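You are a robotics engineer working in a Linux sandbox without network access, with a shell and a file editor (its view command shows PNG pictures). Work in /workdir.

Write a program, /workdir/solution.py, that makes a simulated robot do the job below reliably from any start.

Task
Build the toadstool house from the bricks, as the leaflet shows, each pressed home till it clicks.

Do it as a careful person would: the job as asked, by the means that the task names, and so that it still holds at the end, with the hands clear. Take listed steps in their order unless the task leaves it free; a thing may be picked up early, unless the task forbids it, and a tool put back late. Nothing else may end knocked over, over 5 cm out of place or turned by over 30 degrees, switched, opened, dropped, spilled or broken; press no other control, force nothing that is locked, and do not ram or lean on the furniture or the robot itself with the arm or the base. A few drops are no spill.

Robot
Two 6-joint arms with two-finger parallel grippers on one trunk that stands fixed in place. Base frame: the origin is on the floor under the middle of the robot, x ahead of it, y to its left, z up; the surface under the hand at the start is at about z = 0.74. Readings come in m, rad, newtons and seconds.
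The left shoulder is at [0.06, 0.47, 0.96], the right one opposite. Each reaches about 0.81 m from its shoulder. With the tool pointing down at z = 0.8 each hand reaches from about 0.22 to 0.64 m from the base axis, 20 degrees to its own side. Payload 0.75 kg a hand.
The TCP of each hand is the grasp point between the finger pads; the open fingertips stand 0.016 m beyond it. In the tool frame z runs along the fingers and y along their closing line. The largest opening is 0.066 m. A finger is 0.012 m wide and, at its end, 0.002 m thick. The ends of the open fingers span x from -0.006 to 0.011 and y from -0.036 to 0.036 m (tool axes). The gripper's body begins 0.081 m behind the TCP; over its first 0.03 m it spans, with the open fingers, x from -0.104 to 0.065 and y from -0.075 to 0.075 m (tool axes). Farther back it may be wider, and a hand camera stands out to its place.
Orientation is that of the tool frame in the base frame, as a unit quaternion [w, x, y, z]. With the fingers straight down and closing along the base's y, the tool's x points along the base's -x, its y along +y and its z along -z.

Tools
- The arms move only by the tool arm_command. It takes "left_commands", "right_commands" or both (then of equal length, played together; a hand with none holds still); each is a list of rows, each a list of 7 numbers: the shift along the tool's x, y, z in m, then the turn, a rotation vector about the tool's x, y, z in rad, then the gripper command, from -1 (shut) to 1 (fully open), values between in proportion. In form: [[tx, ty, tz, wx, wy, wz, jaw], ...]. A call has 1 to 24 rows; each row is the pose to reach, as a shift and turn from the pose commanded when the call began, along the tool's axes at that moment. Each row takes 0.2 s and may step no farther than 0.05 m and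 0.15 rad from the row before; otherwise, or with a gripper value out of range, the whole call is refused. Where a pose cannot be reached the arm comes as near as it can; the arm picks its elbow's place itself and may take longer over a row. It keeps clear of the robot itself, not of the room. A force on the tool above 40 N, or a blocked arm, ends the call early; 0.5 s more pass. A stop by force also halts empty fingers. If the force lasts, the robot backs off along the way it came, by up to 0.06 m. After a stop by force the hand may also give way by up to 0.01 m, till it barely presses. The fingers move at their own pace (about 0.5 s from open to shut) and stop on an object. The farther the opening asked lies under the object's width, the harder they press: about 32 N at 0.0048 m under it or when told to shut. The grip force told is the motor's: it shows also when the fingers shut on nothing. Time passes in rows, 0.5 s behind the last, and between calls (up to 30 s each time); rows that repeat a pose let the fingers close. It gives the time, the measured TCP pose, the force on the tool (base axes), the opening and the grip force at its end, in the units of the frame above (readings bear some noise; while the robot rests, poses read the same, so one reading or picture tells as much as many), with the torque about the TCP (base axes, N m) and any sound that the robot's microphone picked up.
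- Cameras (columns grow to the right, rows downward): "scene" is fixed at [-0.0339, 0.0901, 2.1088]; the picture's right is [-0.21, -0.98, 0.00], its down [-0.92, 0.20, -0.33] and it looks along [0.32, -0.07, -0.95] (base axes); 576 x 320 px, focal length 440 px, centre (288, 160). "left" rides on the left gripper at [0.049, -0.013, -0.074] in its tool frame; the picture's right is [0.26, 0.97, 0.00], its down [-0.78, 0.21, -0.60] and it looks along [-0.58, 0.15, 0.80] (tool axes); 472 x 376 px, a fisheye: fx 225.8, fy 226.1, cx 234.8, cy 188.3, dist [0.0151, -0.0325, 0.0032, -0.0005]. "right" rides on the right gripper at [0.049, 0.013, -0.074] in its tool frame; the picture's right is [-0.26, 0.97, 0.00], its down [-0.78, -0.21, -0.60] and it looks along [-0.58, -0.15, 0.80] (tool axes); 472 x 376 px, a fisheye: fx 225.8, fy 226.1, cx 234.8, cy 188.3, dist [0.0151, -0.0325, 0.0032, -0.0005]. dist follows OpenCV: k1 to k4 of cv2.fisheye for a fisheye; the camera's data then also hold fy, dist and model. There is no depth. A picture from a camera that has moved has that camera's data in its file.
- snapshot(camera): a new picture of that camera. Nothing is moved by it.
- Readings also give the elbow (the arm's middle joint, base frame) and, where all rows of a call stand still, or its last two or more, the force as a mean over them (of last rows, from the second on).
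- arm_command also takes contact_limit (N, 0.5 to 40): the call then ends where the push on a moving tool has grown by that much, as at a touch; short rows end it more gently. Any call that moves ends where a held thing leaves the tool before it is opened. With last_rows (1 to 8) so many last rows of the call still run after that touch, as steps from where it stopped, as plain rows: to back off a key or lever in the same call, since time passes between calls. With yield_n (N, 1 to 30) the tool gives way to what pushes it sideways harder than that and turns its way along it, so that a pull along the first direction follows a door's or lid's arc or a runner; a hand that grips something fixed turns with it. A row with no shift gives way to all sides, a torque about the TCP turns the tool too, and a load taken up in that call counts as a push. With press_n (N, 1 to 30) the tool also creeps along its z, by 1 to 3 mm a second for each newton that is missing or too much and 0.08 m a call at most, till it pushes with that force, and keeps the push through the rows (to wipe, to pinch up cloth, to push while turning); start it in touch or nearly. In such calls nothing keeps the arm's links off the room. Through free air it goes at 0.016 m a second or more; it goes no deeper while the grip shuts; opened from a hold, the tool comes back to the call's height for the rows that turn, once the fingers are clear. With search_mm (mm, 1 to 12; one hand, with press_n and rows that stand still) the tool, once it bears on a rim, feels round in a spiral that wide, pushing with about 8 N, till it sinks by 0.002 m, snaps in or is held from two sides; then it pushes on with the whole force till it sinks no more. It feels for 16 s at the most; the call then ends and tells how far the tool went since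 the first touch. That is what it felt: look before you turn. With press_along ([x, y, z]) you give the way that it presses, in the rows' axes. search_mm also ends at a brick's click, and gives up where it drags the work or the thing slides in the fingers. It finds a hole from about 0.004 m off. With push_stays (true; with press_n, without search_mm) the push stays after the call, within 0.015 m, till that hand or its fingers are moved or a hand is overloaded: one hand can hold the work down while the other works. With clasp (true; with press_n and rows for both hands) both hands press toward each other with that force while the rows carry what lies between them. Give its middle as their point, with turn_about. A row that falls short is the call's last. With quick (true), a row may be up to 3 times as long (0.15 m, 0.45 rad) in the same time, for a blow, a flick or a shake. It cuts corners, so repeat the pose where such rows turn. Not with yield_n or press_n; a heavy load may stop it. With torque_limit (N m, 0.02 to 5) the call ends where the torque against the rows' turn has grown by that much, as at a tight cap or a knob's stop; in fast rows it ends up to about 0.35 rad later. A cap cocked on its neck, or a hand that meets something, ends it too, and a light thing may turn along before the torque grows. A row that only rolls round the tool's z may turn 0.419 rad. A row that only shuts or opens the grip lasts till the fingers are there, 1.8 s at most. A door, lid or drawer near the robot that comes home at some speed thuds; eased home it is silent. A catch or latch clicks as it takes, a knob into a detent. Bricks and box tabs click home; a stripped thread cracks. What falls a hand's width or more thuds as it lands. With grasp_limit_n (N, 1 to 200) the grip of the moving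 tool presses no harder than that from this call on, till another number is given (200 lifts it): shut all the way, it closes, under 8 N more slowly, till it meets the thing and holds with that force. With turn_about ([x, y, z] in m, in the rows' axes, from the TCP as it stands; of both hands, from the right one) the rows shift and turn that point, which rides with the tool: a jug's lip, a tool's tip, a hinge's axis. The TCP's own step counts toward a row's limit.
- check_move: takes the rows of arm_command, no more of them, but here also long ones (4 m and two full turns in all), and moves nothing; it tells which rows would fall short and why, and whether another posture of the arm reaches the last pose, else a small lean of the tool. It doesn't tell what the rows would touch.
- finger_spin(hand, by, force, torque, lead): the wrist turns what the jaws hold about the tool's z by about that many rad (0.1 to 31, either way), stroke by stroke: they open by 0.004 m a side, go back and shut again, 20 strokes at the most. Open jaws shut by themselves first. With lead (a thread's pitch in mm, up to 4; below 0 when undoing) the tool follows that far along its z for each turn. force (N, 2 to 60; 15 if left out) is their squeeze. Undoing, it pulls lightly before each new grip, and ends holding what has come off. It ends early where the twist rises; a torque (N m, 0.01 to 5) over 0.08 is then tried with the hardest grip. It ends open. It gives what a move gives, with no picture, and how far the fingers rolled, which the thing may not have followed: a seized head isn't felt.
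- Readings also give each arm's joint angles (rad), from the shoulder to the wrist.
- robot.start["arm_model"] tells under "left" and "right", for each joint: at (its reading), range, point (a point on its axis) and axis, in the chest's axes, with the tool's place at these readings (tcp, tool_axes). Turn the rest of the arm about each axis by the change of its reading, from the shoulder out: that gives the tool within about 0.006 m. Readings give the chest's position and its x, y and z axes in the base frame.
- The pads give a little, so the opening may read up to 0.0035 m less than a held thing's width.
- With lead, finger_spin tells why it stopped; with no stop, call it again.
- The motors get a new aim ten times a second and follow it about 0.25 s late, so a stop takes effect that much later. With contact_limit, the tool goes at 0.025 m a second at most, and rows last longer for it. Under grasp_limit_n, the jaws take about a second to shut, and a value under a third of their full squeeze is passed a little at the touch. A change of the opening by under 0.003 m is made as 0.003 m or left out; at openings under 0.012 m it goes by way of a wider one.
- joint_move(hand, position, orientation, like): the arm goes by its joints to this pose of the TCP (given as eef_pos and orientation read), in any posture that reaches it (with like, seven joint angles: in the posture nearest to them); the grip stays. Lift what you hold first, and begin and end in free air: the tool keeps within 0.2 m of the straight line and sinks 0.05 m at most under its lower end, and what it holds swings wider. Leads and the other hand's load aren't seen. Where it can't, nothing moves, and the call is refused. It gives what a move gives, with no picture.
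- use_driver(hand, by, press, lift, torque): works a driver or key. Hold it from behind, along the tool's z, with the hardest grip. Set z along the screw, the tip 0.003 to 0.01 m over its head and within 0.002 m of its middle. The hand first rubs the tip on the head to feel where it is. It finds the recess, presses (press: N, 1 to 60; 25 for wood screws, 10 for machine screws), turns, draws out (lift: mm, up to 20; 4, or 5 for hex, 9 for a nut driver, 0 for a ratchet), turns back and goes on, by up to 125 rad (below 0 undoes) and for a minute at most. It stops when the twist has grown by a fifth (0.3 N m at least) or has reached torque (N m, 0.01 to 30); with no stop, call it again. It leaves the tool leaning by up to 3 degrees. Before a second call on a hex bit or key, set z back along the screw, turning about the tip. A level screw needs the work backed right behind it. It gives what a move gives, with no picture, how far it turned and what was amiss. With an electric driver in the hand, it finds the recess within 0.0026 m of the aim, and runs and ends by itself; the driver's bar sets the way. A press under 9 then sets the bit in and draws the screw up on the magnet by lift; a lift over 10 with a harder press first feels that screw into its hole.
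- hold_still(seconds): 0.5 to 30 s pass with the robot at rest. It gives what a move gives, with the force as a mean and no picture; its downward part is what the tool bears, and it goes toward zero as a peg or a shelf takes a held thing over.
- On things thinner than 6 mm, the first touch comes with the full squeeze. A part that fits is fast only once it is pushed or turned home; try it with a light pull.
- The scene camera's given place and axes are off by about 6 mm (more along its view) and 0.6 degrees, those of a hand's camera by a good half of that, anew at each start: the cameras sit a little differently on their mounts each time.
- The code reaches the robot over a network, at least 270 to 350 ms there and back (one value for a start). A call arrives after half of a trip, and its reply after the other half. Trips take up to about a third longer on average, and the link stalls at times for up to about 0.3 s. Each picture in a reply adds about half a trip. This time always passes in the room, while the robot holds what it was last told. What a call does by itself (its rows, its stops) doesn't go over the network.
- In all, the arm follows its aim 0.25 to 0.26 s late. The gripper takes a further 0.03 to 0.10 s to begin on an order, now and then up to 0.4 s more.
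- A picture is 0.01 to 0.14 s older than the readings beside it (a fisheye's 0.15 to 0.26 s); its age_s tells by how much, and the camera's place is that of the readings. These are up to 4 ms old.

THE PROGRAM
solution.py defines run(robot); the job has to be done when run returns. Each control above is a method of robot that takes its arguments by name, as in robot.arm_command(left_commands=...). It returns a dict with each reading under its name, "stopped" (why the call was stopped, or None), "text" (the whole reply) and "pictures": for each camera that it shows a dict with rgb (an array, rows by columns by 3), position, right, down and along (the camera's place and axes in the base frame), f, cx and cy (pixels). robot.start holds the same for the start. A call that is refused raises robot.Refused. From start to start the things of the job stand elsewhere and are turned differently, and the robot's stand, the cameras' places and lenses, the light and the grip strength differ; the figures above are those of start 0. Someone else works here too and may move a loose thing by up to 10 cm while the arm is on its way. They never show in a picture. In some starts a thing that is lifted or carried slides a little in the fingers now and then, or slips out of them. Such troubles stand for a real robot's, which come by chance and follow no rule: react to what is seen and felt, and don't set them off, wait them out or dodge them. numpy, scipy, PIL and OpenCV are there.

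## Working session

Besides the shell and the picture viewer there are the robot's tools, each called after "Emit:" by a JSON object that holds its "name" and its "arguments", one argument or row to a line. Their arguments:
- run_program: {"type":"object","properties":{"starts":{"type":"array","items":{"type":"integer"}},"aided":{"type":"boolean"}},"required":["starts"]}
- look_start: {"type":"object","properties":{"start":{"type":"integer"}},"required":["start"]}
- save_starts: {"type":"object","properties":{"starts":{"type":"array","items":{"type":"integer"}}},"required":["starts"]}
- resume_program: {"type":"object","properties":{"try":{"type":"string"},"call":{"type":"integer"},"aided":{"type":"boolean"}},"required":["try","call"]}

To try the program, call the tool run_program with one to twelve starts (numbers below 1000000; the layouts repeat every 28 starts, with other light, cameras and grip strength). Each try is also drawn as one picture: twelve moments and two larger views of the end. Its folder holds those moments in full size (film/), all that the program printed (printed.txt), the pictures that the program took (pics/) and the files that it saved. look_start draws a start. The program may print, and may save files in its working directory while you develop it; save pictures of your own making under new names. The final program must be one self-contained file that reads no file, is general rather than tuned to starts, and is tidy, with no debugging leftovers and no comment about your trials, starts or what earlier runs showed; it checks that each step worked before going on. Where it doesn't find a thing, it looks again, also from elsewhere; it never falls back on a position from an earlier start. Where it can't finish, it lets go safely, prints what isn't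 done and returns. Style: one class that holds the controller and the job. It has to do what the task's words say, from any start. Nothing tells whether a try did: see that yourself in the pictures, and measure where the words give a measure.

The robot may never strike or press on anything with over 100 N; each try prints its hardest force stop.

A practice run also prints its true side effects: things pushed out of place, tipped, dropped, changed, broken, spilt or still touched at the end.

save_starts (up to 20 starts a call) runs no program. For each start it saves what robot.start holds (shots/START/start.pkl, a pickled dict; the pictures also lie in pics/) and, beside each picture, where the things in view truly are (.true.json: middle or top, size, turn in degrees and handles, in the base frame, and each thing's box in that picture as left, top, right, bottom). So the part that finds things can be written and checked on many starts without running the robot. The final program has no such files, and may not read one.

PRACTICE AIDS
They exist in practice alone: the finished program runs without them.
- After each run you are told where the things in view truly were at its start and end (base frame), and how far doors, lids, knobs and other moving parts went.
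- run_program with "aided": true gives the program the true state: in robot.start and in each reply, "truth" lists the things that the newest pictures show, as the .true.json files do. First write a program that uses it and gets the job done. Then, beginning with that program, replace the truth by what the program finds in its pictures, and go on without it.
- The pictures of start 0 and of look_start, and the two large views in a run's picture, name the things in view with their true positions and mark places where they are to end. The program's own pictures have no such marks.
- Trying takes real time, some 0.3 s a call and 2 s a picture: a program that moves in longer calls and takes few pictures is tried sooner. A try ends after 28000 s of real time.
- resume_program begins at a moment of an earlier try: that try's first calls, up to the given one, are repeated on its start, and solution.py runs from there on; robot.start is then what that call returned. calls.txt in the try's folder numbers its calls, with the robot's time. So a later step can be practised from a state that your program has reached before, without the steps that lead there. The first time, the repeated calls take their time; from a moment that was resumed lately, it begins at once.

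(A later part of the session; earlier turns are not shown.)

```bash
cd /workdir; cat src/k_control*
```

```text
class Builder:
    """The controller of both arms, what it knows of the table, and the job."""

    def __init__(self, robot):
        self.robot, self.reading = robot, robot.start
        self.state, self.doubt = np.zeros(2 * len(ARM_DOUBT)), np.diag(np.tile(ARM_DOUBT, 2) ** 2)
        self.arms = {hand: Record(aim=None, opening=WIDE, seen_at=self.joints(hand), mount=None, load=None, anchored=False,
                                  sags=([0.0] * 2, [0.0] * 2), slots=np.arange(len(ARM_DOUBT)) + index * len(ARM_DOUBT))
                     for index, hand in enumerate(SIDE)}
        self.things, self.leaflet = [], None
        self.house = self.new_thing([BASE], np.eye(4))
        self.ground = np.full(CELLS.shape[:2], TABLE, np.float32)
        self.hand, self.site, self.spread, self.unfound, self.surveys = None, None, [], 0, 0
        self.done, self.clicks, self.clicks_due = 0, 0, 1

    # ------------------------------------------------------------ moving

    def command(self, control, **arguments):
        try:
            self.reading = control(**arguments)
        except self.robot.Refused as refusal:
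            raise RuntimeError(f"a move was refused: {refusal}") from refusal
        self.listen(self.reading)

    def listen(self, reply):
        """Counts the bricks that click home, less those that pop loose."""
        heard = str(reply.get("heard"))
        self.clicks += heard.count("click") - heard.count("pop")

    def joints(self, hand):
        side = -SIDE[hand]
        q = np.delete(self.reading[hand + "_joint angles"], 2) * (side, 1, 1, side, 1, side)
        tool, rates = chain(hand, q)
        weights = np.array([5, 5, 5, 0.5, 0.5, 0.5])
        rates, rest = rates * weights[:, None], gap(reading_pose(self.reading, hand), tool) * weights
        return q + np.linalg.solve(rates.T @ rates + np.eye(6), rates.T @ rest)

    def tool(self, hand):
        return true_tool(hand, self.joints(hand), self.state[self.arms[hand].slots])

    def as_read(self, hand, target):
        """What the tool's pose reads when it truly is at the target."""
        errors, plain = self.state[self.arms[hand].slots], target
        for _ in range(3):
            q = joints_for(hand, plain)
            plain = nudged(target, gap(chain(hand, q)[0], true_tool(hand, q, errors)))
        return plain

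    def leads(self, hand, q):
        """The joints' leads, with what this arm's shoulder has lately needed beyond the usual."""
        leads = usual_leads(hand, q)
        leads[:, 1] += [np.median(sags[-15:]) for sags in self.arms[hand].sags]
        return leads

    def easy_aim(self, hand, q):
        """The aims under which the joints stay where they are."""
        return q + self.leads(hand, q).mean(0) * (1, 1, 1, 1, 0, 1)

    def anchor(self, hand):
        """Gives the arm an aim that is known exactly, where it stands."""
        q, side = self.easy_aim(hand, self.joints(hand)), -SIDE[hand]
        tool = chain(hand, q)[0]
        self.command(self.robot.joint_move, hand=hand, position=tool[:3, 3].tolist(),
                     orientation=np.roll(Rotation.from_matrix(tool[:3, :3]).as_quat(), 1).tolist(),
                     like=np.insert(q * (side, 1, 1, side, 1, side), 2, 0).tolist())
        self.arms[hand].aim, self.arms[hand].anchored = q, not self.reading["stopped"]

    def send(self, hand, aims, opening=None):
        """Plays joint aims as rows."""
        arm = self.arms[hand]
        arm.opening = arm.opening if opening is None else opening
        aims, frames = list(aims), [chain(hand, arm.aim)[0]]
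        while aims:
            frames, rows = frames[-1:], []
            while aims and len(rows) < 24:
                frame = chain(hand, aims[0])[0]
                step = gap(frame, frames[-1])
                if norm(step[:3]) > 0.049 or norm(step[3:]) > 0.148:
                    aims.insert(0, (aims[0] + arm.aim) / 2)
                    continue
                arm.aim, row = aims.pop(0), inverse(frames[0]) @ frame
                frames.append(frame)
                rows.append([*row[:3, 3].tolist(), *turn_of(row).tolist(), 2 * float(arm.opening) / WIDE - 1])
            self.command(self.robot.arm_command, **{hand + "_commands": rows})
            stop = self.reading["stopped"]
            if stop:
                arm.aim, arm.anchored = self.joints(hand), False
                self.anchor(hand)
                raise RuntimeError(f"the {hand} arm was stopped: {stop}")
            if "out of reach" in self.reading["text"] or self.adrift(hand):
                dbg('CLIPPED', self.reading["text"][:400])
                self.anchor(hand)
                frames = [chain(hand, arm.aim)[0]]

    def adrift(self, hand):
        """Whether the tool rests far from its aim though nothing holds it back: then the robot has another aim."""
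        away = gap(chain(hand, self.arms[hand].aim)[0], chain(hand, self.easy_aim(hand, self.joints(hand)))[0])
        return norm(away[:3]) > 0.025 + 0.001 * norm(self.reading[hand + "_wrist_force"])

    def path(self, hand, targets):
        """Joint angles that take the tool from where it is through the targets on straight lines."""
        path = [self.joints(hand)]
        for target in targets:
            goal = self.as_read(hand, target)
            start, change = path[-1], joints_for(hand, goal) - path[-1]
            begin = chain(hand, start)[0][:3, 3]
            for t in np.linspace(0, 1, 6 + int(norm(goal[:3, 3] - begin) / 0.025 + abs(change[5]) / 0.25))[1:]:
                q = start + t * change
                for _ in range(3 * (t < 1)):
                    tool, rates = chain(hand, q)
                    rates, error = rates[:3, :3], begin + t * (goal[:3, 3] - begin) - tool[:3, 3]
                    q[:3] += np.linalg.solve(rates.T @ rates + 0.001 * np.eye(3), rates.T @ error)
                path.append(q)
        return path

    def move(self, hand, *targets, pace=0.035, opening=None, push=0.0):
        """Takes the tool through the targets, each joint's aim leading it by its friction."""
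        path = self.path(hand, targets)
        frames = [chain(hand, q)[0] for q in path]
        steps = np.array([gap(b, a) for a, b in zip(frames, frames[1:])])
        rows = np.r_[0, np.cumsum(np.maximum(norm(steps[:, :3], axis=1) / pace, norm(steps[:, 3:], axis=1) / 0.12))]
        times = rows[-1] - np.r_[0, 0.1, 0.4, np.arange(1, rows[-1])]
        times = times[np.r_[True, times[1:] > 0]][::-1]
        last, aims = path[0], []
        back, forth = self.leads(hand, last)
        way = np.clip((self.arms[hand].aim - last - back) / (forth - back), 0.2, 0.8)
        for q in np.transpose([np.interp(times, rows, joint) for joint in np.transpose(path)]):
            moving = np.abs(q - last) > 0.001
            way, last = np.where(moving, q > last, way), np.where(moving, q, last)
            back, forth = self.leads(hand, q)
            aims.append(q + back + way * (forth - back) + self.strain(hand, q, push))
        self.send(hand, aims, opening)
        q, sunk, arm = self.joints(hand), path[-1][1] - path[0][1], self.arms[hand]
        if len(targets) == 1 and abs(sunk) > 0.015 and not push and self.reading[hand + "_wrist_force"][2] < 8:
            arm.sags[int(sunk > 0)].append((arm.aim - q - usual_leads(hand, q))[int(sunk > 0), 1])

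    def travel(self, hand, target, opening=None):
        """Moves to the target high enough above all that is known, after the other arm has made room."""
        if target is not PARKED[hand]:
            self.park("left" if hand == "right" else "right")
        arm = self.arms[hand]
        if not arm.anchored:
            self.anchor(hand)
        start, opening = self.tool(hand), None if arm.load else opening
        heights, points = self.heights(0.012), self.riders(hand, max(arm.opening, opening or 0))
        for level in np.arange(min(start[2, 3], target[2, 3]), TABLE + 0.35, 0.015):
            ends = [shift(z=max(level - end[2, 3], 0)) @ end for end in (start, target)]
            path = self.path(hand, ends)[len(self.path(hand, ends[:1])) - 1:]
            errors = self.state[arm.slots]
            if min(clearance(heights, hand, true_tool(hand, q, errors), points) for q in path) > 0.009:
                break
        if level > start[2, 3] + 0.002:
            self.move(hand, ends[0], pace=0.025)
        self.move(hand, ends[1], target, opening=opening)

    def arrive(self, hand, target, slack):
        """Takes the tool to the target's height within the slack, unless it is kept well off; tells whether it is near."""
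        aim = target
        for attempt in range(4):
            self.move(hand, aim, pace=0.012)
            error = gap(self.tool(hand), target)
            dbg('pick', error * U, [np.median(s[-15:]).round(4) for s in self.arms[hand].sags])
            if (norm(error[:2]) < 0.003 and abs(error[2]) < slack) or error[2] > 0.007:
                break
            aim = shift(z=-np.clip(error[2], -0.003, 0.002) * (attempt > 0)) @ aim
        return norm(error[:3]) < 0.007

    @staticmethod
    def strain(hand, q, push):
        """How far the aims must lead the joints for the tool to push straight down with this force."""
        return -push * chain(hand, q)[1][2] / STIFFNESS

    def rest(self, hand, opening=None):
        """Takes all push off the tool and leaves the joints where they are; then sets the fingers."""
        q, strain = self.joints(hand), self.strain(hand, self.joints(hand), 1)
        if abs(strain @ (self.arms[hand].aim - self.easy_aim(hand, q))) > 0.02 * np.abs(strain).sum():
            self.anchor(hand)
        if opening is not None:
            self.send(hand, [self.easy_aim(hand, q)], opening)

    def settle(self, hand, held, goal, tolerance=0.00035):
        """Trims the wrist till the frame held, lowered by the shoulder alone, would land on the goal."""
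        extra, before = np.zeros(3), np.zeros(6)
        for _ in range(11):
            q = self.joints(hand)
            frame, rates = self.tool(hand) @ held, chain(hand, q)[1]
            rates[:3] += np.cross(rates[3:].T, frame[:3, 3] - self.tool(hand)[:3, 3]).T
            error = gap(goal, frame)
            if norm(error[:3]) > 0.02:
                raise RuntimeError("the hand doesn't come over the studs")
            lower = error[2] / rates[2, 1]
            error -= rates[:, 1] * lower
            rates -= np.outer(rates[:, 1], rates[2] / rates[2, 1])
            trims = np.linalg.solve(rates[[0, 1, 5], 3:], error[[0, 1, 5]])
            sizes = np.abs(trims) * np.r_[norm(rates[:2, 3:5], axis=0), 0.035]
            dbg('settle', np.round(error * U, 2), sizes * 1e3, (self.arms[hand].aim - q) * 1e3)
            if sizes.max() < tolerance:
                return
            (back, forth), aim = self.leads(hand, q), self.easy_aim(hand, q)
            aim[1] = q[1] + forth[1] - 0.005
            stuck = np.abs(q - before)[3:] < 0.001
            extra = np.where(stuck & (sizes > tolerance), extra + 0.002 * np.sign(trims), 0)
            trimmed = q[3:] + trims + extra + np.where(trims > 0, forth[3:], back[3:])
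            aim[3:], before = np.where(sizes > tolerance, trimmed, aim[3:]), q
            self.send(hand, [aim])
            tolerance *= 1.05

    def lower(self, hand, drop, push):
        """Lowers the tool by the shoulder alone, so that the other joints stay trimmed, and on to a light push."""
        q = self.joints(hand)
        start = self.easy_aim(hand, q)
        start[1] = q[1] + self.leads(hand, q)[1, 1]
        end = start.copy()
        end[1] += self.strain(hand, q, push)[1] - drop / chain(hand, q)[1][2, 1]
        self.send(hand, np.linspace(start, end, 4)[1:])

    def press(self, hand, start, push):
        """Pushes straight down; the joints with little friction keep the tool where it was at the joint angles start."""
        q = self.joints(hand)
        tool, rates = chain(hand, q)
        light, weights = [0, 3, 4, 5], np.array([1, 1, 0, 0.04, 0.04, 0.04])
        drift = gap(chain(hand, start)[0], tool) * weights
        q[light] += 1.5 * np.linalg.lstsq(rates[:, light] * weights[:, None], drift, rcond=None)[0]
        end = self.easy_aim(hand, q)
        end[1] = q[1] + self.leads(hand, q)[1, 1]
        end += self.strain(hand, q, push)
        self.send(hand, np.linspace(self.arms[hand].aim, end, 4)[1:])

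    # ------------------------------------------------------------ seeing

    def solids(self, *skipped):
        """The kind and frame of each part that stands on the table."""
        return [(p.kind, self.where(thing) @ p.pose) for thing in self.things
                if all(thing is not s for s in skipped) for p in thing.parts]

    def heights(self, margin, *skipped):
        """The map of heights; a house that has been lost may stand anywhere round its last place."""
        heights = height_map(self.ground, self.solids(*skipped), margin)
        if self.house.parts[1:] and not self.knows(self.house):
            top = TABLE + max(p.pose[2, 3] for p in self.house.parts) + BRICK_H + STUD_H
            heights = np.maximum(heights, top * (norm(CELLS - self.where(self.house)[:2, 3], axis=2) < 0.18))
        return heights.astype(np.float32)

    def riders(self, hand, opening):
        """The points of the hand and its load in the tool's frame."""
        load = self.arms[hand].load
        held = [apply(load.held, SHAPES[load.parts[0].kind].edges[::3, :3])] if load else []
        return np.vstack([hand_points(2 * PITCH if load else opening)] + held)

    def look_at(self, point, distance=0.16, hand=None, swing=0.0):
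        """A view of a point of the table from this far beyond the fingers, by the nearer hand unless one is named."""
        hand = hand or ("left" if point[1] > 0 else "right")
        heading = heading_to(hand, point)
        heights, points = self.heights(0.015), hand_points(WIDE)
        for back, lean in grid(distance + np.arange(0, 0.3, 0.04), np.arange(0, 0.9, 0.12)):
            tool = on_table(point, heading) @ pose(rot_y(-lean) @ rot_z(swing) @ DOWN) @ shift(z=-back)
            if joint_margin(hand, tool) > 0.1 and clearance(heights, hand, tool, points) > 0.02:
                self.travel(hand, tool, WIDE)
                break
        return self.look(hand)

    def picture(self, camera):
        reply = self.robot.snapshot(camera=camera)
        self.listen(reply)
        return reply["pictures"][camera]

    def look(self, hand):
        """A view from the hand; the arm's local error is forgotten as far as it has moved since the last."""
        arm, q = self.arms[hand], self.joints(hand)
        kept = np.exp(-norm((q - arm.seen_at) * (1, 1, 1, 1, 1, 0.3)) / 0.5)
        local, arm.seen_at = arm.slots[LOCAL], q
        self.state[local] *= kept
        self.doubt[local] *= kept
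        self.doubt[:, local] *= kept
        self.doubt[local, local] += (1.02 - kept ** 2) * ARM_DOUBT[LOCAL] ** 2
        view = make_view(self.picture(hand), self.tool(hand) @ arm.mount)
        view.hand, view.q = hand, q
        return view

    def new_thing(self, parts, frame):
        thing = Record(parts=parts, slots=len(self.state) + np.arange(3), held=None, sure=False, range=9.0, moves=0)
        self.state, self.doubt = np.pad(self.state, (0, 3)), np.pad(self.doubt, (0, 3))
        self.put(thing, frame)
        return thing

    def put(self, thing, frame, doubt=0.02):
        self.state[thing.slots] = *frame[:2, 3], yaw_of(frame)
        self.loosen(thing, doubt)

    def loosen(self, thing, doubt):
        self.doubt[thing.slots, thing.slots] += (doubt * np.array([1, 1, 20])) ** 2

    def where(self, thing):
        return on_table(self.state[thing.slots[:2]], self.state[thing.slots[2]])

    def sensitivity(self, view, thing, in_tool, state):
        """Where a frame that is seen from the tool lies, and how its gap to the thing changes with the state."""
        slots = self.arms[view.hand].slots
        seen, rates = true_tool(view.hand, view.q, state[slots]) @ in_tool, np.zeros((6, len(state)))
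        rates[:, slots] = np.transpose([gap(seen, true_tool(view.hand, view.q, state[slots] + 1e-5 * d) @ in_tool) * 1e5
                                        for d in np.eye(len(slots))])
        rates[[0, 1, 5], thing.slots] = 1
        return seen, rates

    def weigh(self, view, thing, fit):
        """The arm's errors and the things' places as this fit would correct them, and how odd the fit is."""
        in_tool = self.arms[view.hand].mount @ inverse(view.pose) @ fit.pose
        noise = 4 * np.linalg.inv(fit.information + np.eye(6)) + np.diag([1e-8] * 3 + [1e-6] * 3)
        state = self.state
        for _ in range(2):
            seen, rates = self.sensitivity(view, thing, in_tool, state)
            surprise = gap(seen, on_table(state[thing.slots[:2]], state[thing.slots[2]])) + rates @ (state - self.state)
            spread = rates @ self.doubt @ rates.T + noise
            gain = np.linalg.solve(spread, rates @ self.doubt).T
            state = self.state + gain @ surprise
        return Record(state=state, doubt=self.doubt - gain @ spread @ gain.T, surprise=surprise,
                      oddness=surprise @ np.linalg.solve(spread, surprise))

    def fuse(self, view, thing, fit):
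        """Takes a fit into the map; one far from what was expected tells that the thing has been moved."""
        result, before = self.weigh(view, thing, fit), (self.state.copy(), self.doubt.copy())
        dbg('fuse', thing.parts[0].colour, thing.parts[0].kind, result.surprise * U, 'chi %.1f match %.2f col %.2f n %d' % (result.oddness, fit.match, fit.colour, fit.count))
        if result.oddness > 25:
            self.put(thing, fit.pose)
            result = self.weigh(view, thing, fit)
        if result.oddness > 50:
            self.state, self.doubt = before
            return False
        self.state, self.doubt = result.state, (result.doubt + result.doubt.T) / 2
        view.pose = true_tool(view.hand, view.q, self.state[self.arms[view.hand].slots]) @ self.arms[view.hand].mount
        return True

    def loads(self):
        return [(arm.load.parts[0].kind, self.tool(hand) @ arm.load.held) for hand, arm in self.arms.items() if arm.load]

    def around(self, thing):
        """The solids that may hide the thing from a hand's camera."""
        place = self.where(thing)[:2, 3]
        return self.loads() + [(kind, frame) for kind, frame in self.solids(thing)
                               if norm(frame[:2, 3] - place) < 0.08 + frame[2, 3] - TABLE]

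    def track(self, view, thing):
        """Finds a known thing in the view about where it is expected."""
        guess, others = self.where(thing), self.around(thing)
        rates = self.sensitivity(view, thing, self.arms[view.hand].mount @ inverse(view.pose) @ guess, self.state)[1]
        sigma = np.sqrt(np.diag(rates @ self.doubt @ rates.T))
        guesses = search(view, thing.parts, guess, min(0.005 + 2.5 * norm(sigma[:2]), 0.035),
                         span(min(3 * sigma[5], 0.4), 0.1), others)
        fits = [locate(view, thing.parts, [start], [0.01] * 3 + [0.06, 0.06, 0.1], others) for start in [guess] + guesses]
        fit = max(fits, key=lambda fit: fit.merit - 0.004 * min(self.weigh(view, thing, fit).oddness, 25))
        if thing is self.house and stud_off(view, thing.parts, fit.pose, others):
            dbg('STUD OFF', 'match %.2f col %.2f n %d' % (fit.match, fit.colour, fit.count))
            return False
        if not convincing(thing.parts, fit): dbg('untracked', thing.parts[0].colour, thing.parts[0].kind, guess[:2, 3] * 1e3, 'match %.2f col %.2f n %d' % (fit.match, fit.colour, fit.count))
        return convincing(thing.parts, fit) and self.fuse(view, thing, fit)

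    def examine(self, view, thing, area=None):
        """Decides anew what the thing at this place is and how it is turned."""
        colour, place, others = thing.parts[0].colour, self.where(thing)[:3, 3], self.around(thing)
        kinds = sorted({step.kind for step in STEPS if step.colour == colour})
        kinds = [kind for kind in kinds if area is None or area > 2.4 * SHAPES[kind].half.prod() or len(kinds) == 1]
        choices = [thing.parts] if thing is self.house else [[part(kind, colour)] for kind in kinds]
        fits = [identify(view, parts, place, others) for parts in choices]
        before = self.where(thing)
        for fit in fits:
            if len(fit.parts) == 1:
                fit.pose = min(twins(fit.parts[0].kind, fit.pose), key=lambda frame: norm(gap(frame, before)))
            self.put(thing, fit.pose)
            fit.evidence -= self.weigh(view, thing, fit).oddness
        fits.sort(key=lambda fit: -fit.evidence)
        dbg('examine', colour, place[:2] * 1e3, [(f.parts[0].kind, round(f.evidence), round(f.match, 2), round(float(f.colour), 2)) for f in fits])
        if not fits or not convincing(fits[0].parts, fits[0]) or share_shown(view, fits[0].parts, fits[0].pose) < 0.6:
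            return False
        thing.parts, thing.range = fits[0].parts, norm(place - view.pose[:3, 3])
        thing.sure = share_shown(view, thing.parts, fits[0].pose) > 0.85 and all(
            fits[0].evidence > fit.evidence + 15 for fit in fits[1:])
        self.put(thing, fits[0].pose)
        return self.fuse(view, thing, fits[0])

    def forget(self, thing):
        self.things = [other for other in self.things if other is not thing]

    def unexplained(self, view, reach):
        """The patches of the view that are neither the leaflet nor a known thing."""
        covered = outline(view, apply(self.leaflet, on_sheet(grid([-1, 1], [-1, 1]) * (SHEET / 2 + 0.015))))
        for kind, frame in self.solids() + self.loads():
            covered |= outline(view, apply(frame, SHAPES[kind].corners), 2)
        return patches(view, covered, reach)

    def scan(self, view, target=None):
        """Brings the map up to date with all that the view shows from near by."""
        for thing in sorted(self.things, key=lambda t: norm(self.where(t)[:3, 3] - view.pose[:3, 3])):
            distance = norm(self.where(thing)[:3, 3] - view.pose[:3, 3])
            shown = share_shown(view, thing.parts, self.where(thing))
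            points = apply(self.where(thing), SHAPES[thing.parts[0].kind].studs)
            if thing is target or (distance < NEAR and shown > 0.8 and unhidden(view, points, self.around(thing)).all()):
                doubtful = thing is not self.house and (not thing.sure or (thing is target and distance < 0.75 * thing.range))
                if not (not doubtful and self.track(view, thing)) and not self.examine(view, thing):
                    dbg('forget', thing.parts[0].colour, thing.parts[0].kind)
                    self.forget(thing)
        tried = []
        while True:
            fresh = [p for p in self.unexplained(view, NEAR) if all(norm(p.place - place) > 0.015 for place in tried)
                     and not (p.colour == "green" and self.knows(self.house))]
            if not fresh:
                return
            patch = min(fresh, key=lambda p: (p.colour != "green", norm(p.place - view.pose[:3, 3])))
            thing = self.house if patch.colour == "green" else self.new_thing([part("2x2", patch.colour)], np.eye(4))
            tried.append(patch.place)
            self.put(thing, on_table(patch.place, 0))
            if self.examine(view, thing, patch.area):
                self.things = [thing] + [other for other in self.things if other is self.house
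                                         or norm(self.state[other.slots[:2]] - self.state[thing.slots[:2]]) > 0.028]

    def knows(self, thing):
        return any(thing is other for other in self.things)
```

```bash
cd /workdir; sed -n 1,340p src/l_job*
```

```text
    def bricks(self):
        return [thing for thing in self.things if thing is not self.house]

    def steps_left(self):
        return STEPS[len(self.house.parts) - 1:]

    def missing(self):
        """The parts that are still to be built in and whose place isn't known."""
        wanted = list(self.steps_left())
        for brick in self.bricks():
            matches = [index for index, step in enumerate(wanted) if alike(step, brick.parts[0]) and brick.sure]
            wanted = [step for index, step in enumerate(wanted) if index not in matches[:1]]
        return wanted + ([] if self.knows(self.house) else [BASE])

    def scene(self):
        """The fixed camera's view with both arms parked, shifted so that it agrees with the map."""
        for hand in SIDE:
            self.park(hand)
        view = make_view(self.picture("scene"))
        coloured = [thing for thing in self.things if thing.parts[0].colour != "white"]
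        if len(coloured) > 2:
            moves = grid(span(0.04, 0.002), span(0.04, 0.002), [0])
            score = sum(colour_score(view, colour_samples(view, thing.parts[:1], self.where(thing), []), self.where(thing), moves)
                        for thing in coloured)
            view.pose = shift(*-moves[score.argmax()]) @ view.pose
        leaflet = find_leaflet(view)
        if leaflet is None and self.leaflet is None:
            raise RuntimeError("the leaflet isn't in sight")
        if leaflet is not None and len(self.house.parts) == 1:
            self.leaflet, self.ground = leaflet, ground_with(leaflet)
        return view

    def detour(self, hint, place):
        """The cost of looking at this hint next: the base plate comes first, bare table far from all things last."""
        remote = min(reach_to(hand, hint.place) for hand in SIDE) > 0.78 or abs(hint.place[1]) > 0.57
        lonely = min((norm(self.where(thing)[:3, 3] - hint.place) for thing in self.things), default=0) > 0.16
        return (norm(hint.place - place) + 0.5 * (hint.place[1] * place[1] < 0) + 2 * remote - (hint.colour == "green")
                + (3 + lonely) * (hint.colour is None))

    def survey(self):
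        """Looks for missing things: where the fixed camera shows something of their colour, then all over."""
        hints = self.unexplained(self.scene(), 9)
        raster = grid(np.arange(0.26, 0.75, 0.06), np.arange(-0.48, 0.57, 0.065), [TABLE])
        raster = [point for point in raster if lookup(self.ground, cell_of(point)) < TABLE + 0.05]
        hints += [Record(colour=None, place=point) for point in raster]
        place, looks, swing = (0.45, 0, TABLE), {}, (0, 0.7, -0.7)[self.surveys % 3]
        self.surveys += 1
        while self.missing():
            colours = {step.colour for step in self.missing()}
            unsure = [brick for brick in self.bricks() if not brick.sure and looks.get(brick.slots[0], 0) < 2]
            hints = [hint for hint in hints if hint.colour is None or hint.colour in colours]
            if unsure and not any(hint.colour for hint in hints):
                count = looks[unsure[0].slots[0]] = looks.get(unsure[0].slots[0], 0) + 1
                self.scan(self.look_at(self.where(unsure[0])[:3, 3], 0.07, swing=0.8 * (count - 1)), unsure[0])
            elif hints:
                hint = min(hints, key=lambda h: self.detour(h, place))
                place, view = hint.place, self.look_at(hint.place, swing=swing * (hint.colour is None))
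                self.scan(view)
                hints = [h for h in hints if h is not hint and not (
                    norm(h.place - view.pose[:3, 3]) < NEAR - 0.03 and share_shown(view, [STEPS[5]], on_table(h.place, 0)) > 0.95)]
            else:
                break
        self.unfound = len(self.missing())
        self.spread += [point for kind, frame in self.solids() for point in apply(frame, SHAPES[kind].corners)[:, :2]]
        dbg('MAP', [(t.parts[0].colour[0] + t.parts[0].kind, (self.where(t)[:2, 3] * 1e3).round().astype(int).tolist()) for t in self.things], 'missing', [(p.colour, p.kind) for p in self.missing()])

    def table(self):
        """The cells that surely lie on the table: those among the things that have been seen on it."""
        cells = np.zeros(self.ground.shape, np.uint8)
        cv2.fillConvexPoly(cells, cv2.convexHull(cell_of(np.array(self.spread)).round().astype(np.int32)), 1)
        return (cells > 0) & (self.ground < TABLE + 0.001)

    # ------------------------------------------------------------ handling

    def park(self, hand):
        if norm(self.tool(hand)[:3, 3] - PARKED[hand][:3, 3]) > 0.06:
            self.travel(hand, PARKED[hand], WIDE)

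    def width(self, hand):
        return self.reading[hand + "_gripper_width"]

    def holds(self, hand):
        return self.width(hand) > 0.027

    def pick(self, hand, brick, before, after):
        """Takes the brick with this grasp, unless a look from near by shows that things have changed."""
        kind, expected = brick.parts[0].kind, self.where(brick)
        self.travel(hand, expected @ before @ shift(z=-0.04), WIDE)
        self.scan(self.look(hand), brick)
        change, tool = gap(self.where(brick), expected), self.where(brick) @ before
        if not self.knows(brick) or brick.parts[0].kind != kind or norm(change[:2]) > 0.015 or abs(change[5]) > 0.3:
            return False
        opening = opening_for(hand, tool, self.heights(0.003, brick), not np.allclose(before, after))
        if not opening:
            return False
        self.move(hand, tool @ shift(z=-0.025), opening=opening)
        self.loosen(brick, 0.01)
        if not self.arrive(hand, tool, 0.25 * apply(before, TIP)[2] + 0.0005):
            raise RuntimeError("the fingers don't get round the brick")
        self.grip(hand, brick, self.where(brick), after)
        dbg('gripped', self.width(hand) * 1e3)
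        if self.width(hand) > 2 * PITCH + 0.0015:
            brick.held = inverse(self.tool(hand)) @ self.where(brick)
        self.move(hand, shift(z=0.03) @ self.tool(hand), pace=0.015)
        return True

    def grip(self, hand, brick, frame, grasp):
        """Shuts the fingers on the brick that stands at the frame; their pads centre it and square it up."""
        found = inverse(self.tool(hand)) @ frame
        tilt = np.arctan2(found[0, 2], found[2, 2]) - np.arctan2(grasp[2, 0], grasp[2, 2])
        brick.held, brick.sighted = pose(rot_y(tilt) @ grasp[:3, :3].T, found[:3, 3] * (1, 0, 1)), False
        self.send(hand, [self.arms[hand].aim], 0)
        if not self.holds(hand):
            raise RuntimeError("the fingers haven't got hold of the brick")
        self.forget(brick)
        self.arms[hand].load = brick

    def let_go(self, hand):
        """Opens just enough to rise past the studs and bricks beside this one, then wider."""
        opening = max(0.0345, self.width(hand) + 0.003)
        self.arms[hand].load = None
        self.rest(hand)
        self.rest(hand, opening)
        tool = self.tool(hand)
        for rise in (0.008, 0.012):
            if self.tool(hand)[2, 3] < tool[2, 3] + 0.004:
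                self.move(hand, shift(z=rise) @ tool, pace=0.006)
        self.move(hand, shift(z=0.012) @ tool @ shift(z=-0.03), pace=0.012, opening=opening + 0.0075)

    def put_down(self, hand, spot):
        brick = self.arms[hand].load
        if not is_free(self.heights(0), brick.parts[0].kind, spot):
            raise RuntimeError("the place for the brick isn't free")
        self.travel(hand, shift(z=0.012) @ spot @ inverse(brick.held))
        if gap(self.tool(hand) @ brick.held, spot)[2] < 0.02:
            self.move(hand, spot @ inverse(brick.held), pace=0.008, push=1.5)
        dbg('put', gap(self.tool(hand) @ brick.held, spot) * U)
        if gap(self.tool(hand) @ brick.held, spot)[2] > 0.011:
            raise RuntimeError("the brick doesn't get down to the table")
        self.put(brick, self.tool(hand) @ brick.held, 0.003)
        self.things.append(brick)
        brick.moves += 1
        self.let_go(hand)

    def direct_grasp(self, kind, frame, step, heights):
        """A grasp with which the building hand can take a brick from here straight to its step, or None."""
        grasps = twins(kind, np.eye(4)) @ building_grasp(self.hand, self.site, step)[0]
        grasps = sorted(grasps, key=lambda grasp: np.abs(joints_for(self.hand, frame @ grasp)[[3, 5]]).sum())
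        openings = [opening_for(self.hand, frame @ grasp, heights) for grasp in grasps]
        return grasps[np.argmax(openings)] if max(openings) else None

    def carries_after(self, brick, spot, heights):
        """How often a brick at this spot must yet be set down before it can be built in."""
        kind = brick.parts[0].kind
        step = next((step for step in self.steps_left() if alike(step, brick.parts[0])), None)
        if step is None or self.direct_grasp(kind, spot, step, heights) is not None:
            return 0
        for count, hand in enumerate(sorted(SIDE, key=lambda name: name != self.hand), 1):
            if any(ways_to_take(hand, kind, spot, heights)):
                return count
        return np.inf

    def best_spot(self, hand, brick, grasp, reserved):
        """The cost and frame of the best free place where the hand can set the brick down for the building hand."""
        shape, lean = SHAPES[brick.parts[0].kind], np.hypot(*grasp[:2, 2])
        heights, later = self.heights(0.004, brick), height_map(self.ground, self.solids(brick) + reserved, 0.004)
        kept_off = cv2.dilate(later, np.ones((5, 5), np.uint8))
        room = cv2.distanceTransform((later < TABLE + 0.001).astype(np.uint8), cv2.DIST_L2, 3)[::6, ::6] * CELL
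        inside = cv2.erode(self.table().astype(np.uint8), np.ones((11, 11), np.uint8))[::6, ::6] > 0
        good = inside & (room > PITCH + 0.012) & (np.abs(reach_to(hand, CELLS[::6, ::6]) - 0.44 - 0.2 * lean) < 0.14)
        places, room = CELLS[::6, ::6][good], room[good] - norm(shape.half)
        costs = (10 * (np.abs(reach_to(self.hand, places) - 0.43) - 0.11).clip(0) + 15 * (0.035 - room).clip(0)
                 + 15 * (0.15 - norm(places - self.site[:2, 3], axis=1)).clip(0) + 15 * (0.3 - places[:, 0]).clip(0)
                 + 0.5 * norm(places - self.where(brick)[:2, 3], axis=1))
        best = (np.inf, None)
        for _ in range(min(30, len(costs))):
            cost, place = costs.min(), places[costs.argmin()]
            costs[norm(places - place, axis=1) < 0.02] = np.inf
            for swing in (0, 0.5, -0.5, 1.0, -1.0, 1.5):
                spot = on_table(place, heading_to(hand, place) + swing + np.pi - yaw_of(grasp))
                if (cost + 0.1 * abs(swing) < best[0] and is_free(kept_off, brick.parts[0].kind, spot)
                        and joint_margin(hand, spot @ grasp) > 0.05 and opening_for(hand, spot @ grasp, heights) > 0.04):
                    total = cost + 0.1 * abs(swing) + 1.2 * self.carries_after(brick, spot, later)
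                    best = min(best, (total, spot), key=lambda entry: entry[0])
        return best

    def bring(self, brick, reserved=()):
        """Moves a brick toward a free place near the building hand, or else slides it; tells whether there was a way."""
        plans, heights = [], self.heights(0.004, brick)
        for hand in SIDE:
            grasps = list(ways_to_take(hand, brick.parts[0].kind, self.where(brick), heights))
            grasps.sort(key=lambda grasp: (-grasp.risk, -abs(joints_for(hand, self.where(brick) @ grasp.before)[5])))
            for grasp in {grasp.lean: grasp for grasp in grasps}.values():
                cost, spot = self.best_spot(hand, brick, grasp.after, list(reserved))
                plans.append((cost + 0.6 * grasp.lean + grasp.risk + 0.1 * (hand != self.hand), hand, grasp, spot))
        cost, hand, grasp, spot = min(plans, key=lambda plan: plan[0], default=(np.inf,) * 4)
        dbg('BRING', brick.parts[0].colour, brick.parts[0].kind, self.where(brick)[:2, 3] * 1e3, *([hand, grasp.lean, round(grasp.risk, 2), spot[:2, 3] * 1e3, round(cost, 2)] if cost < 99 else ['drag']))
        if cost == np.inf:
            return self.drag(brick)
        if self.pick(hand, brick, grasp.before, grasp.after):
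            self.put_down(hand, spot)
        return True

    def ways_to_slide(self, hand, thing, goal):
        """The opening, and the tool in the thing's frame along the way, by which the fingertips can slide it to the goal."""
        frames, heights, kind = between(self.where(thing), goal, 5), self.heights(0.004, thing), thing.parts[0].kind
        maps = [np.maximum(heights, height_map(self.ground, house_solids(frame, thing.parts[1:]), 0.004)) for frame in frames]
        heading, back = heading_to(hand, frames[2][:3, 3]) - yaw_of(frames[2]), (inverse(goal) @ frames[0])[:2, 3]
        for pair in stud_pairs(kind, heading, 0.4 * SHAPES[kind].height * back / (norm(back) + 0.001)):
            touches = []
            for frame, heights in zip(frames, maps):
                touches.append(touch_on(hand, frame, pair, np.arange(0, 0.9, 0.0625), heights))
                if touches[-1] is None:
                    break
            else:
                yield Record(opening=pair.opening, touches=np.array(touches))

    def slide(self, hand, thing, goal, way):
        """Rests the fingertips on the thing and draws it over the table to the goal."""
        expected = self.where(thing)
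        self.travel(hand, expected @ way.touches[0] @ shift(z=-0.06), WIDE)
        self.scan(self.look(hand), thing)
        change = gap(self.where(thing), expected)
        if self.knows(thing) and norm(change[:2]) < 0.012 and abs(change[5]) < 0.2:
            tools = shift(z=-0.002) @ np.array(between(self.where(thing), goal, len(way.touches))) @ way.touches
            self.move(hand, shift(z=0.017) @ tools[0], opening=way.opening)
            self.move(hand, tools[0], pace=0.008, push=5)
            dbg('touch', way.opening, gap(self.tool(hand), tools[0]) * U, self.reading[hand + '_wrist_force'])
            self.move(hand, *tools[1:], pace=0.01, push=5)
            dbg('slid', gap(self.tool(hand), tools[-1]) * U, self.reading[hand + '_wrist_force'])
            self.put(thing, self.tool(hand) @ inverse(way.touches[-1]), 0.012)
            self.move(hand, shift(z=0.03) @ self.tool(hand), pace=0.015)
            self.scan(self.look_at(self.where(thing)[:3, 3], 0.13, hand), thing)
            dbg('after', gap(self.where(thing), goal) * U)

    def drag(self, brick):
        """Slides a brick that no hand can grip to the nearest place where one can; tells whether there was a way."""
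        start, table, heights = self.where(brick), self.table(), self.heights(0.004, brick)
        hand, plans = min(SIDE, key=lambda name: reach_to(name, start[:3, 3])), []
        for length, angle in grid(np.arange(0.03, 0.16, 0.02), np.arange(0, 6.2, np.pi / 8)):
            goal = shift(length * np.cos(angle), length * np.sin(angle)) @ start
            bumps = sum(not is_free(heights, brick.parts[0].kind, frame) for frame in between(start, goal, 7)[1:])
            if lookup(table, cell_of(goal[:3, 3])):
                plans.append((bumps + 5 * length + 25 * max(reach_to(hand, goal[:3, 3]), 0.57), goal))
        for _, goal in sorted(plans, key=lambda plan: plan[0])[:12]:
            for way in self.ways_to_slide(hand, brick, goal):
                dbg('DRAG', hand, start[:2, 3] * 1e3, goal[:2, 3] * 1e3, np.arccos(-way.touches[0][2, 2] * 0.99999))
                self.slide(hand, brick, goal, way)
                return True
        return False

    def make_room(self, brick, reserved=()):
        """Moves the brick or, where there is no way to, one of those that stand round it."""
        frame = self.where(brick)
        others = sorted(self.bricks(), key=lambda other: norm(gap(self.where(other), frame)[:2]))[1:4]
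        others = [other for other in others if norm(gap(self.where(other), frame)[:2]) < 0.16]
        keep_free = [*reserved, ("base", frame), *house_solids(self.site, STEPS)]
        if not self.bring(brick, reserved) and not any(self.bring(other, keep_free) for other in others):
            raise RuntimeError(f"the {brick.parts[0].colour} {brick.parts[0].kind} can't be reached")

    # ------------------------------------------------------------ the job

    def in_the_way(self, site):
        """The bricks that the base plate would meet on its way to the site."""
        places = np.array([self.where(brick)[:3, 3] for brick in self.bricks()]).reshape(-1, 3)
        sizes = np.array([norm(SHAPES[brick.parts[0].kind].half) for brick in self.bricks()])
        gaps = [norm((np.abs(apply(inverse(frame), places)[:, :2]) - SHAPES["base"].half).clip(0), axis=1)
                for frame in between(self.where(self.house), site, 7)[1:]]
        return [brick for brick, near in zip(self.bricks(), np.min(gaps, 0) < sizes + 0.002) if near]

    def choose_site(self):
        """Chooses the building hand and the base plate's site so that the least has to be carried about."""
        table, here, steps = self.table(), self.where(self.house), self.steps_left()
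        places = np.array([self.where(brick)[:2, 3] for brick in self.bricks()]).reshape(-1, 2)
        cells, options = CELLS[::10, ::10][table[::10, ::10]], []
        fronts = twins("base", here) if len(self.house.parts) == 1 else [here]
        for hand, other in (("left", "right"), ("right", "left")):
            reaches = reach_to(hand, places)
            shared = cells[(reach_to(hand, cells) < 0.56) & (reach_to(other, cells) < 0.68)]
            sites = [on_table(cell, heading_to(hand, cell) - np.pi / 2 + swing)
                     for cell in cells[np.abs(reach_to(hand, cells) - 0.45) < 0.085] for swing in span(0.75, 0.25)]
            for site in sites + fronts:
                stays, place = any(site is front for front in fronts), site[:2, 3]
                swing = np.arccos(np.sin(heading_to(hand, place) - yaw_of(site)))
                if swing < 0.9 and (stays or lookup(table, cell_of(apply(site, SHAPES["base"].corners))).all()):
                    front = min(fronts, key=lambda frame: norm(gap(site, frame)))
                    handover = (norm(shared - place, axis=1) > 0.14).sum() > 3
                    cost = ((reaches > 0.57).sum() + (reaches > 0.68).sum() * (not handover)
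                            + 0.3 * (norm(places - place, axis=1) < 0.12).sum() + 15 * max(reach_to(hand, place) - 0.49, 0)
                            + 5 * norm(place - here[:2, 3]) + 0.5 * abs(gap(site, front)[5]) + 2 * (not stays) + swing ** 2)
                    if not stays:
                        cost += 1.5 * len(self.in_the_way(site @ inverse(front) @ here))
                    options.append((cost, hand, site, front, stays))
        for cost, hand, site, front, stays in sorted(options, key=lambda option: option[0]):
            if can_build(hand, site, steps, self.ground, 0.1 if stays else 0.19) and reach_to(hand, here[:3, 3]) < 0.72:
                self.hand, self.site = hand, site
                if front is not fronts[0]:
                    self.state[self.house.slots[2]] += np.pi
                dbg('SITE', hand, show(here), show(site), round(cost, 1), stays)
                return stays
        raise RuntimeError("there is no place to build")

    def site_house(self):
        """Slides the base plate to where one hand can do all the steps, with the bricks cleared from its way."""
        for attempt in range(8):
            if self.choose_site():
                return
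            reserved = [("base", frame) for frame in between(self.where(self.house), self.site, 8)]
            for brick in self.in_the_way(self.site):
                if self.knows(brick):
                    self.make_room(brick, reserved + house_solids(self.site, STEPS))
            ways = list(islice(self.ways_to_slide(self.hand, self.house, self.site), 1 + 2 * attempt))
            if ways and self.knows(self.house) and not self.in_the_way(self.site):
                self.slide(self.hand, self.house, self.site, ways[-1])
            self.find(BASE)
            if can_build(self.hand, self.where(self.house), self.steps_left(), self.ground, 0.08):
                return
        raise RuntimeError("the base plate can't be brought within reach")

    def sight(self, hand, brick):
        """Sees how the brick sits in the fingers, and tells whether the house stands on the table where it was."""
        view, tool = self.look(hand), self.tool(hand)
        loose, guess = np.array([0.003, 0.001, 0.003, 0.02, 0.1, 0.02]), tool @ brick.held
        shares = (0.015, (1, 1, 1, 0.1, 0.015, 0.5), 1)
        start = guess if brick.sighted else locate(view, brick.parts, [guess], loose * shares[1], masked=False).pose
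        steady, shifted, tilted = (locate(view, brick.parts, [start], loose * share, masked=False) for share in shares)
        if max(shifted.match, tilted.match) < 0.55:
            guesses = [tool @ shift(x, 0, z) @ pose(rot_y(tilt)) @ brick.held
                       for x, z, tilt in grid(span(0.008, 0.004), span(0.008, 0.004), span(0.2, 0.2))]
            tilted = locate(view, brick.parts, guesses, loose, masked=False)
        fits = ((steady, 0.05 if brick.sighted else -1), (shifted, 0), (tilted, -0.07))
        fit = max(fits, key=lambda entry: entry[0].match + entry[1])[0]
        dbg('held', gap(inverse(tool) @ fit.pose, brick.held) * U, 'match %.2f %.2f %.2f' % (steady.match, shifted.match, tilted.match), 'tilted by', gap(tilted.pose, fit.pose) * U)
        if fit.match < 0.35 or not self.holds(hand):
            raise RuntimeError("the brick isn't seen in the fingers")
        brick.held, brick.sighted = inverse(tool) @ fit.pose, True
        self.loosen(self.house, 0.001)
        return self.track(view, self.house)
```

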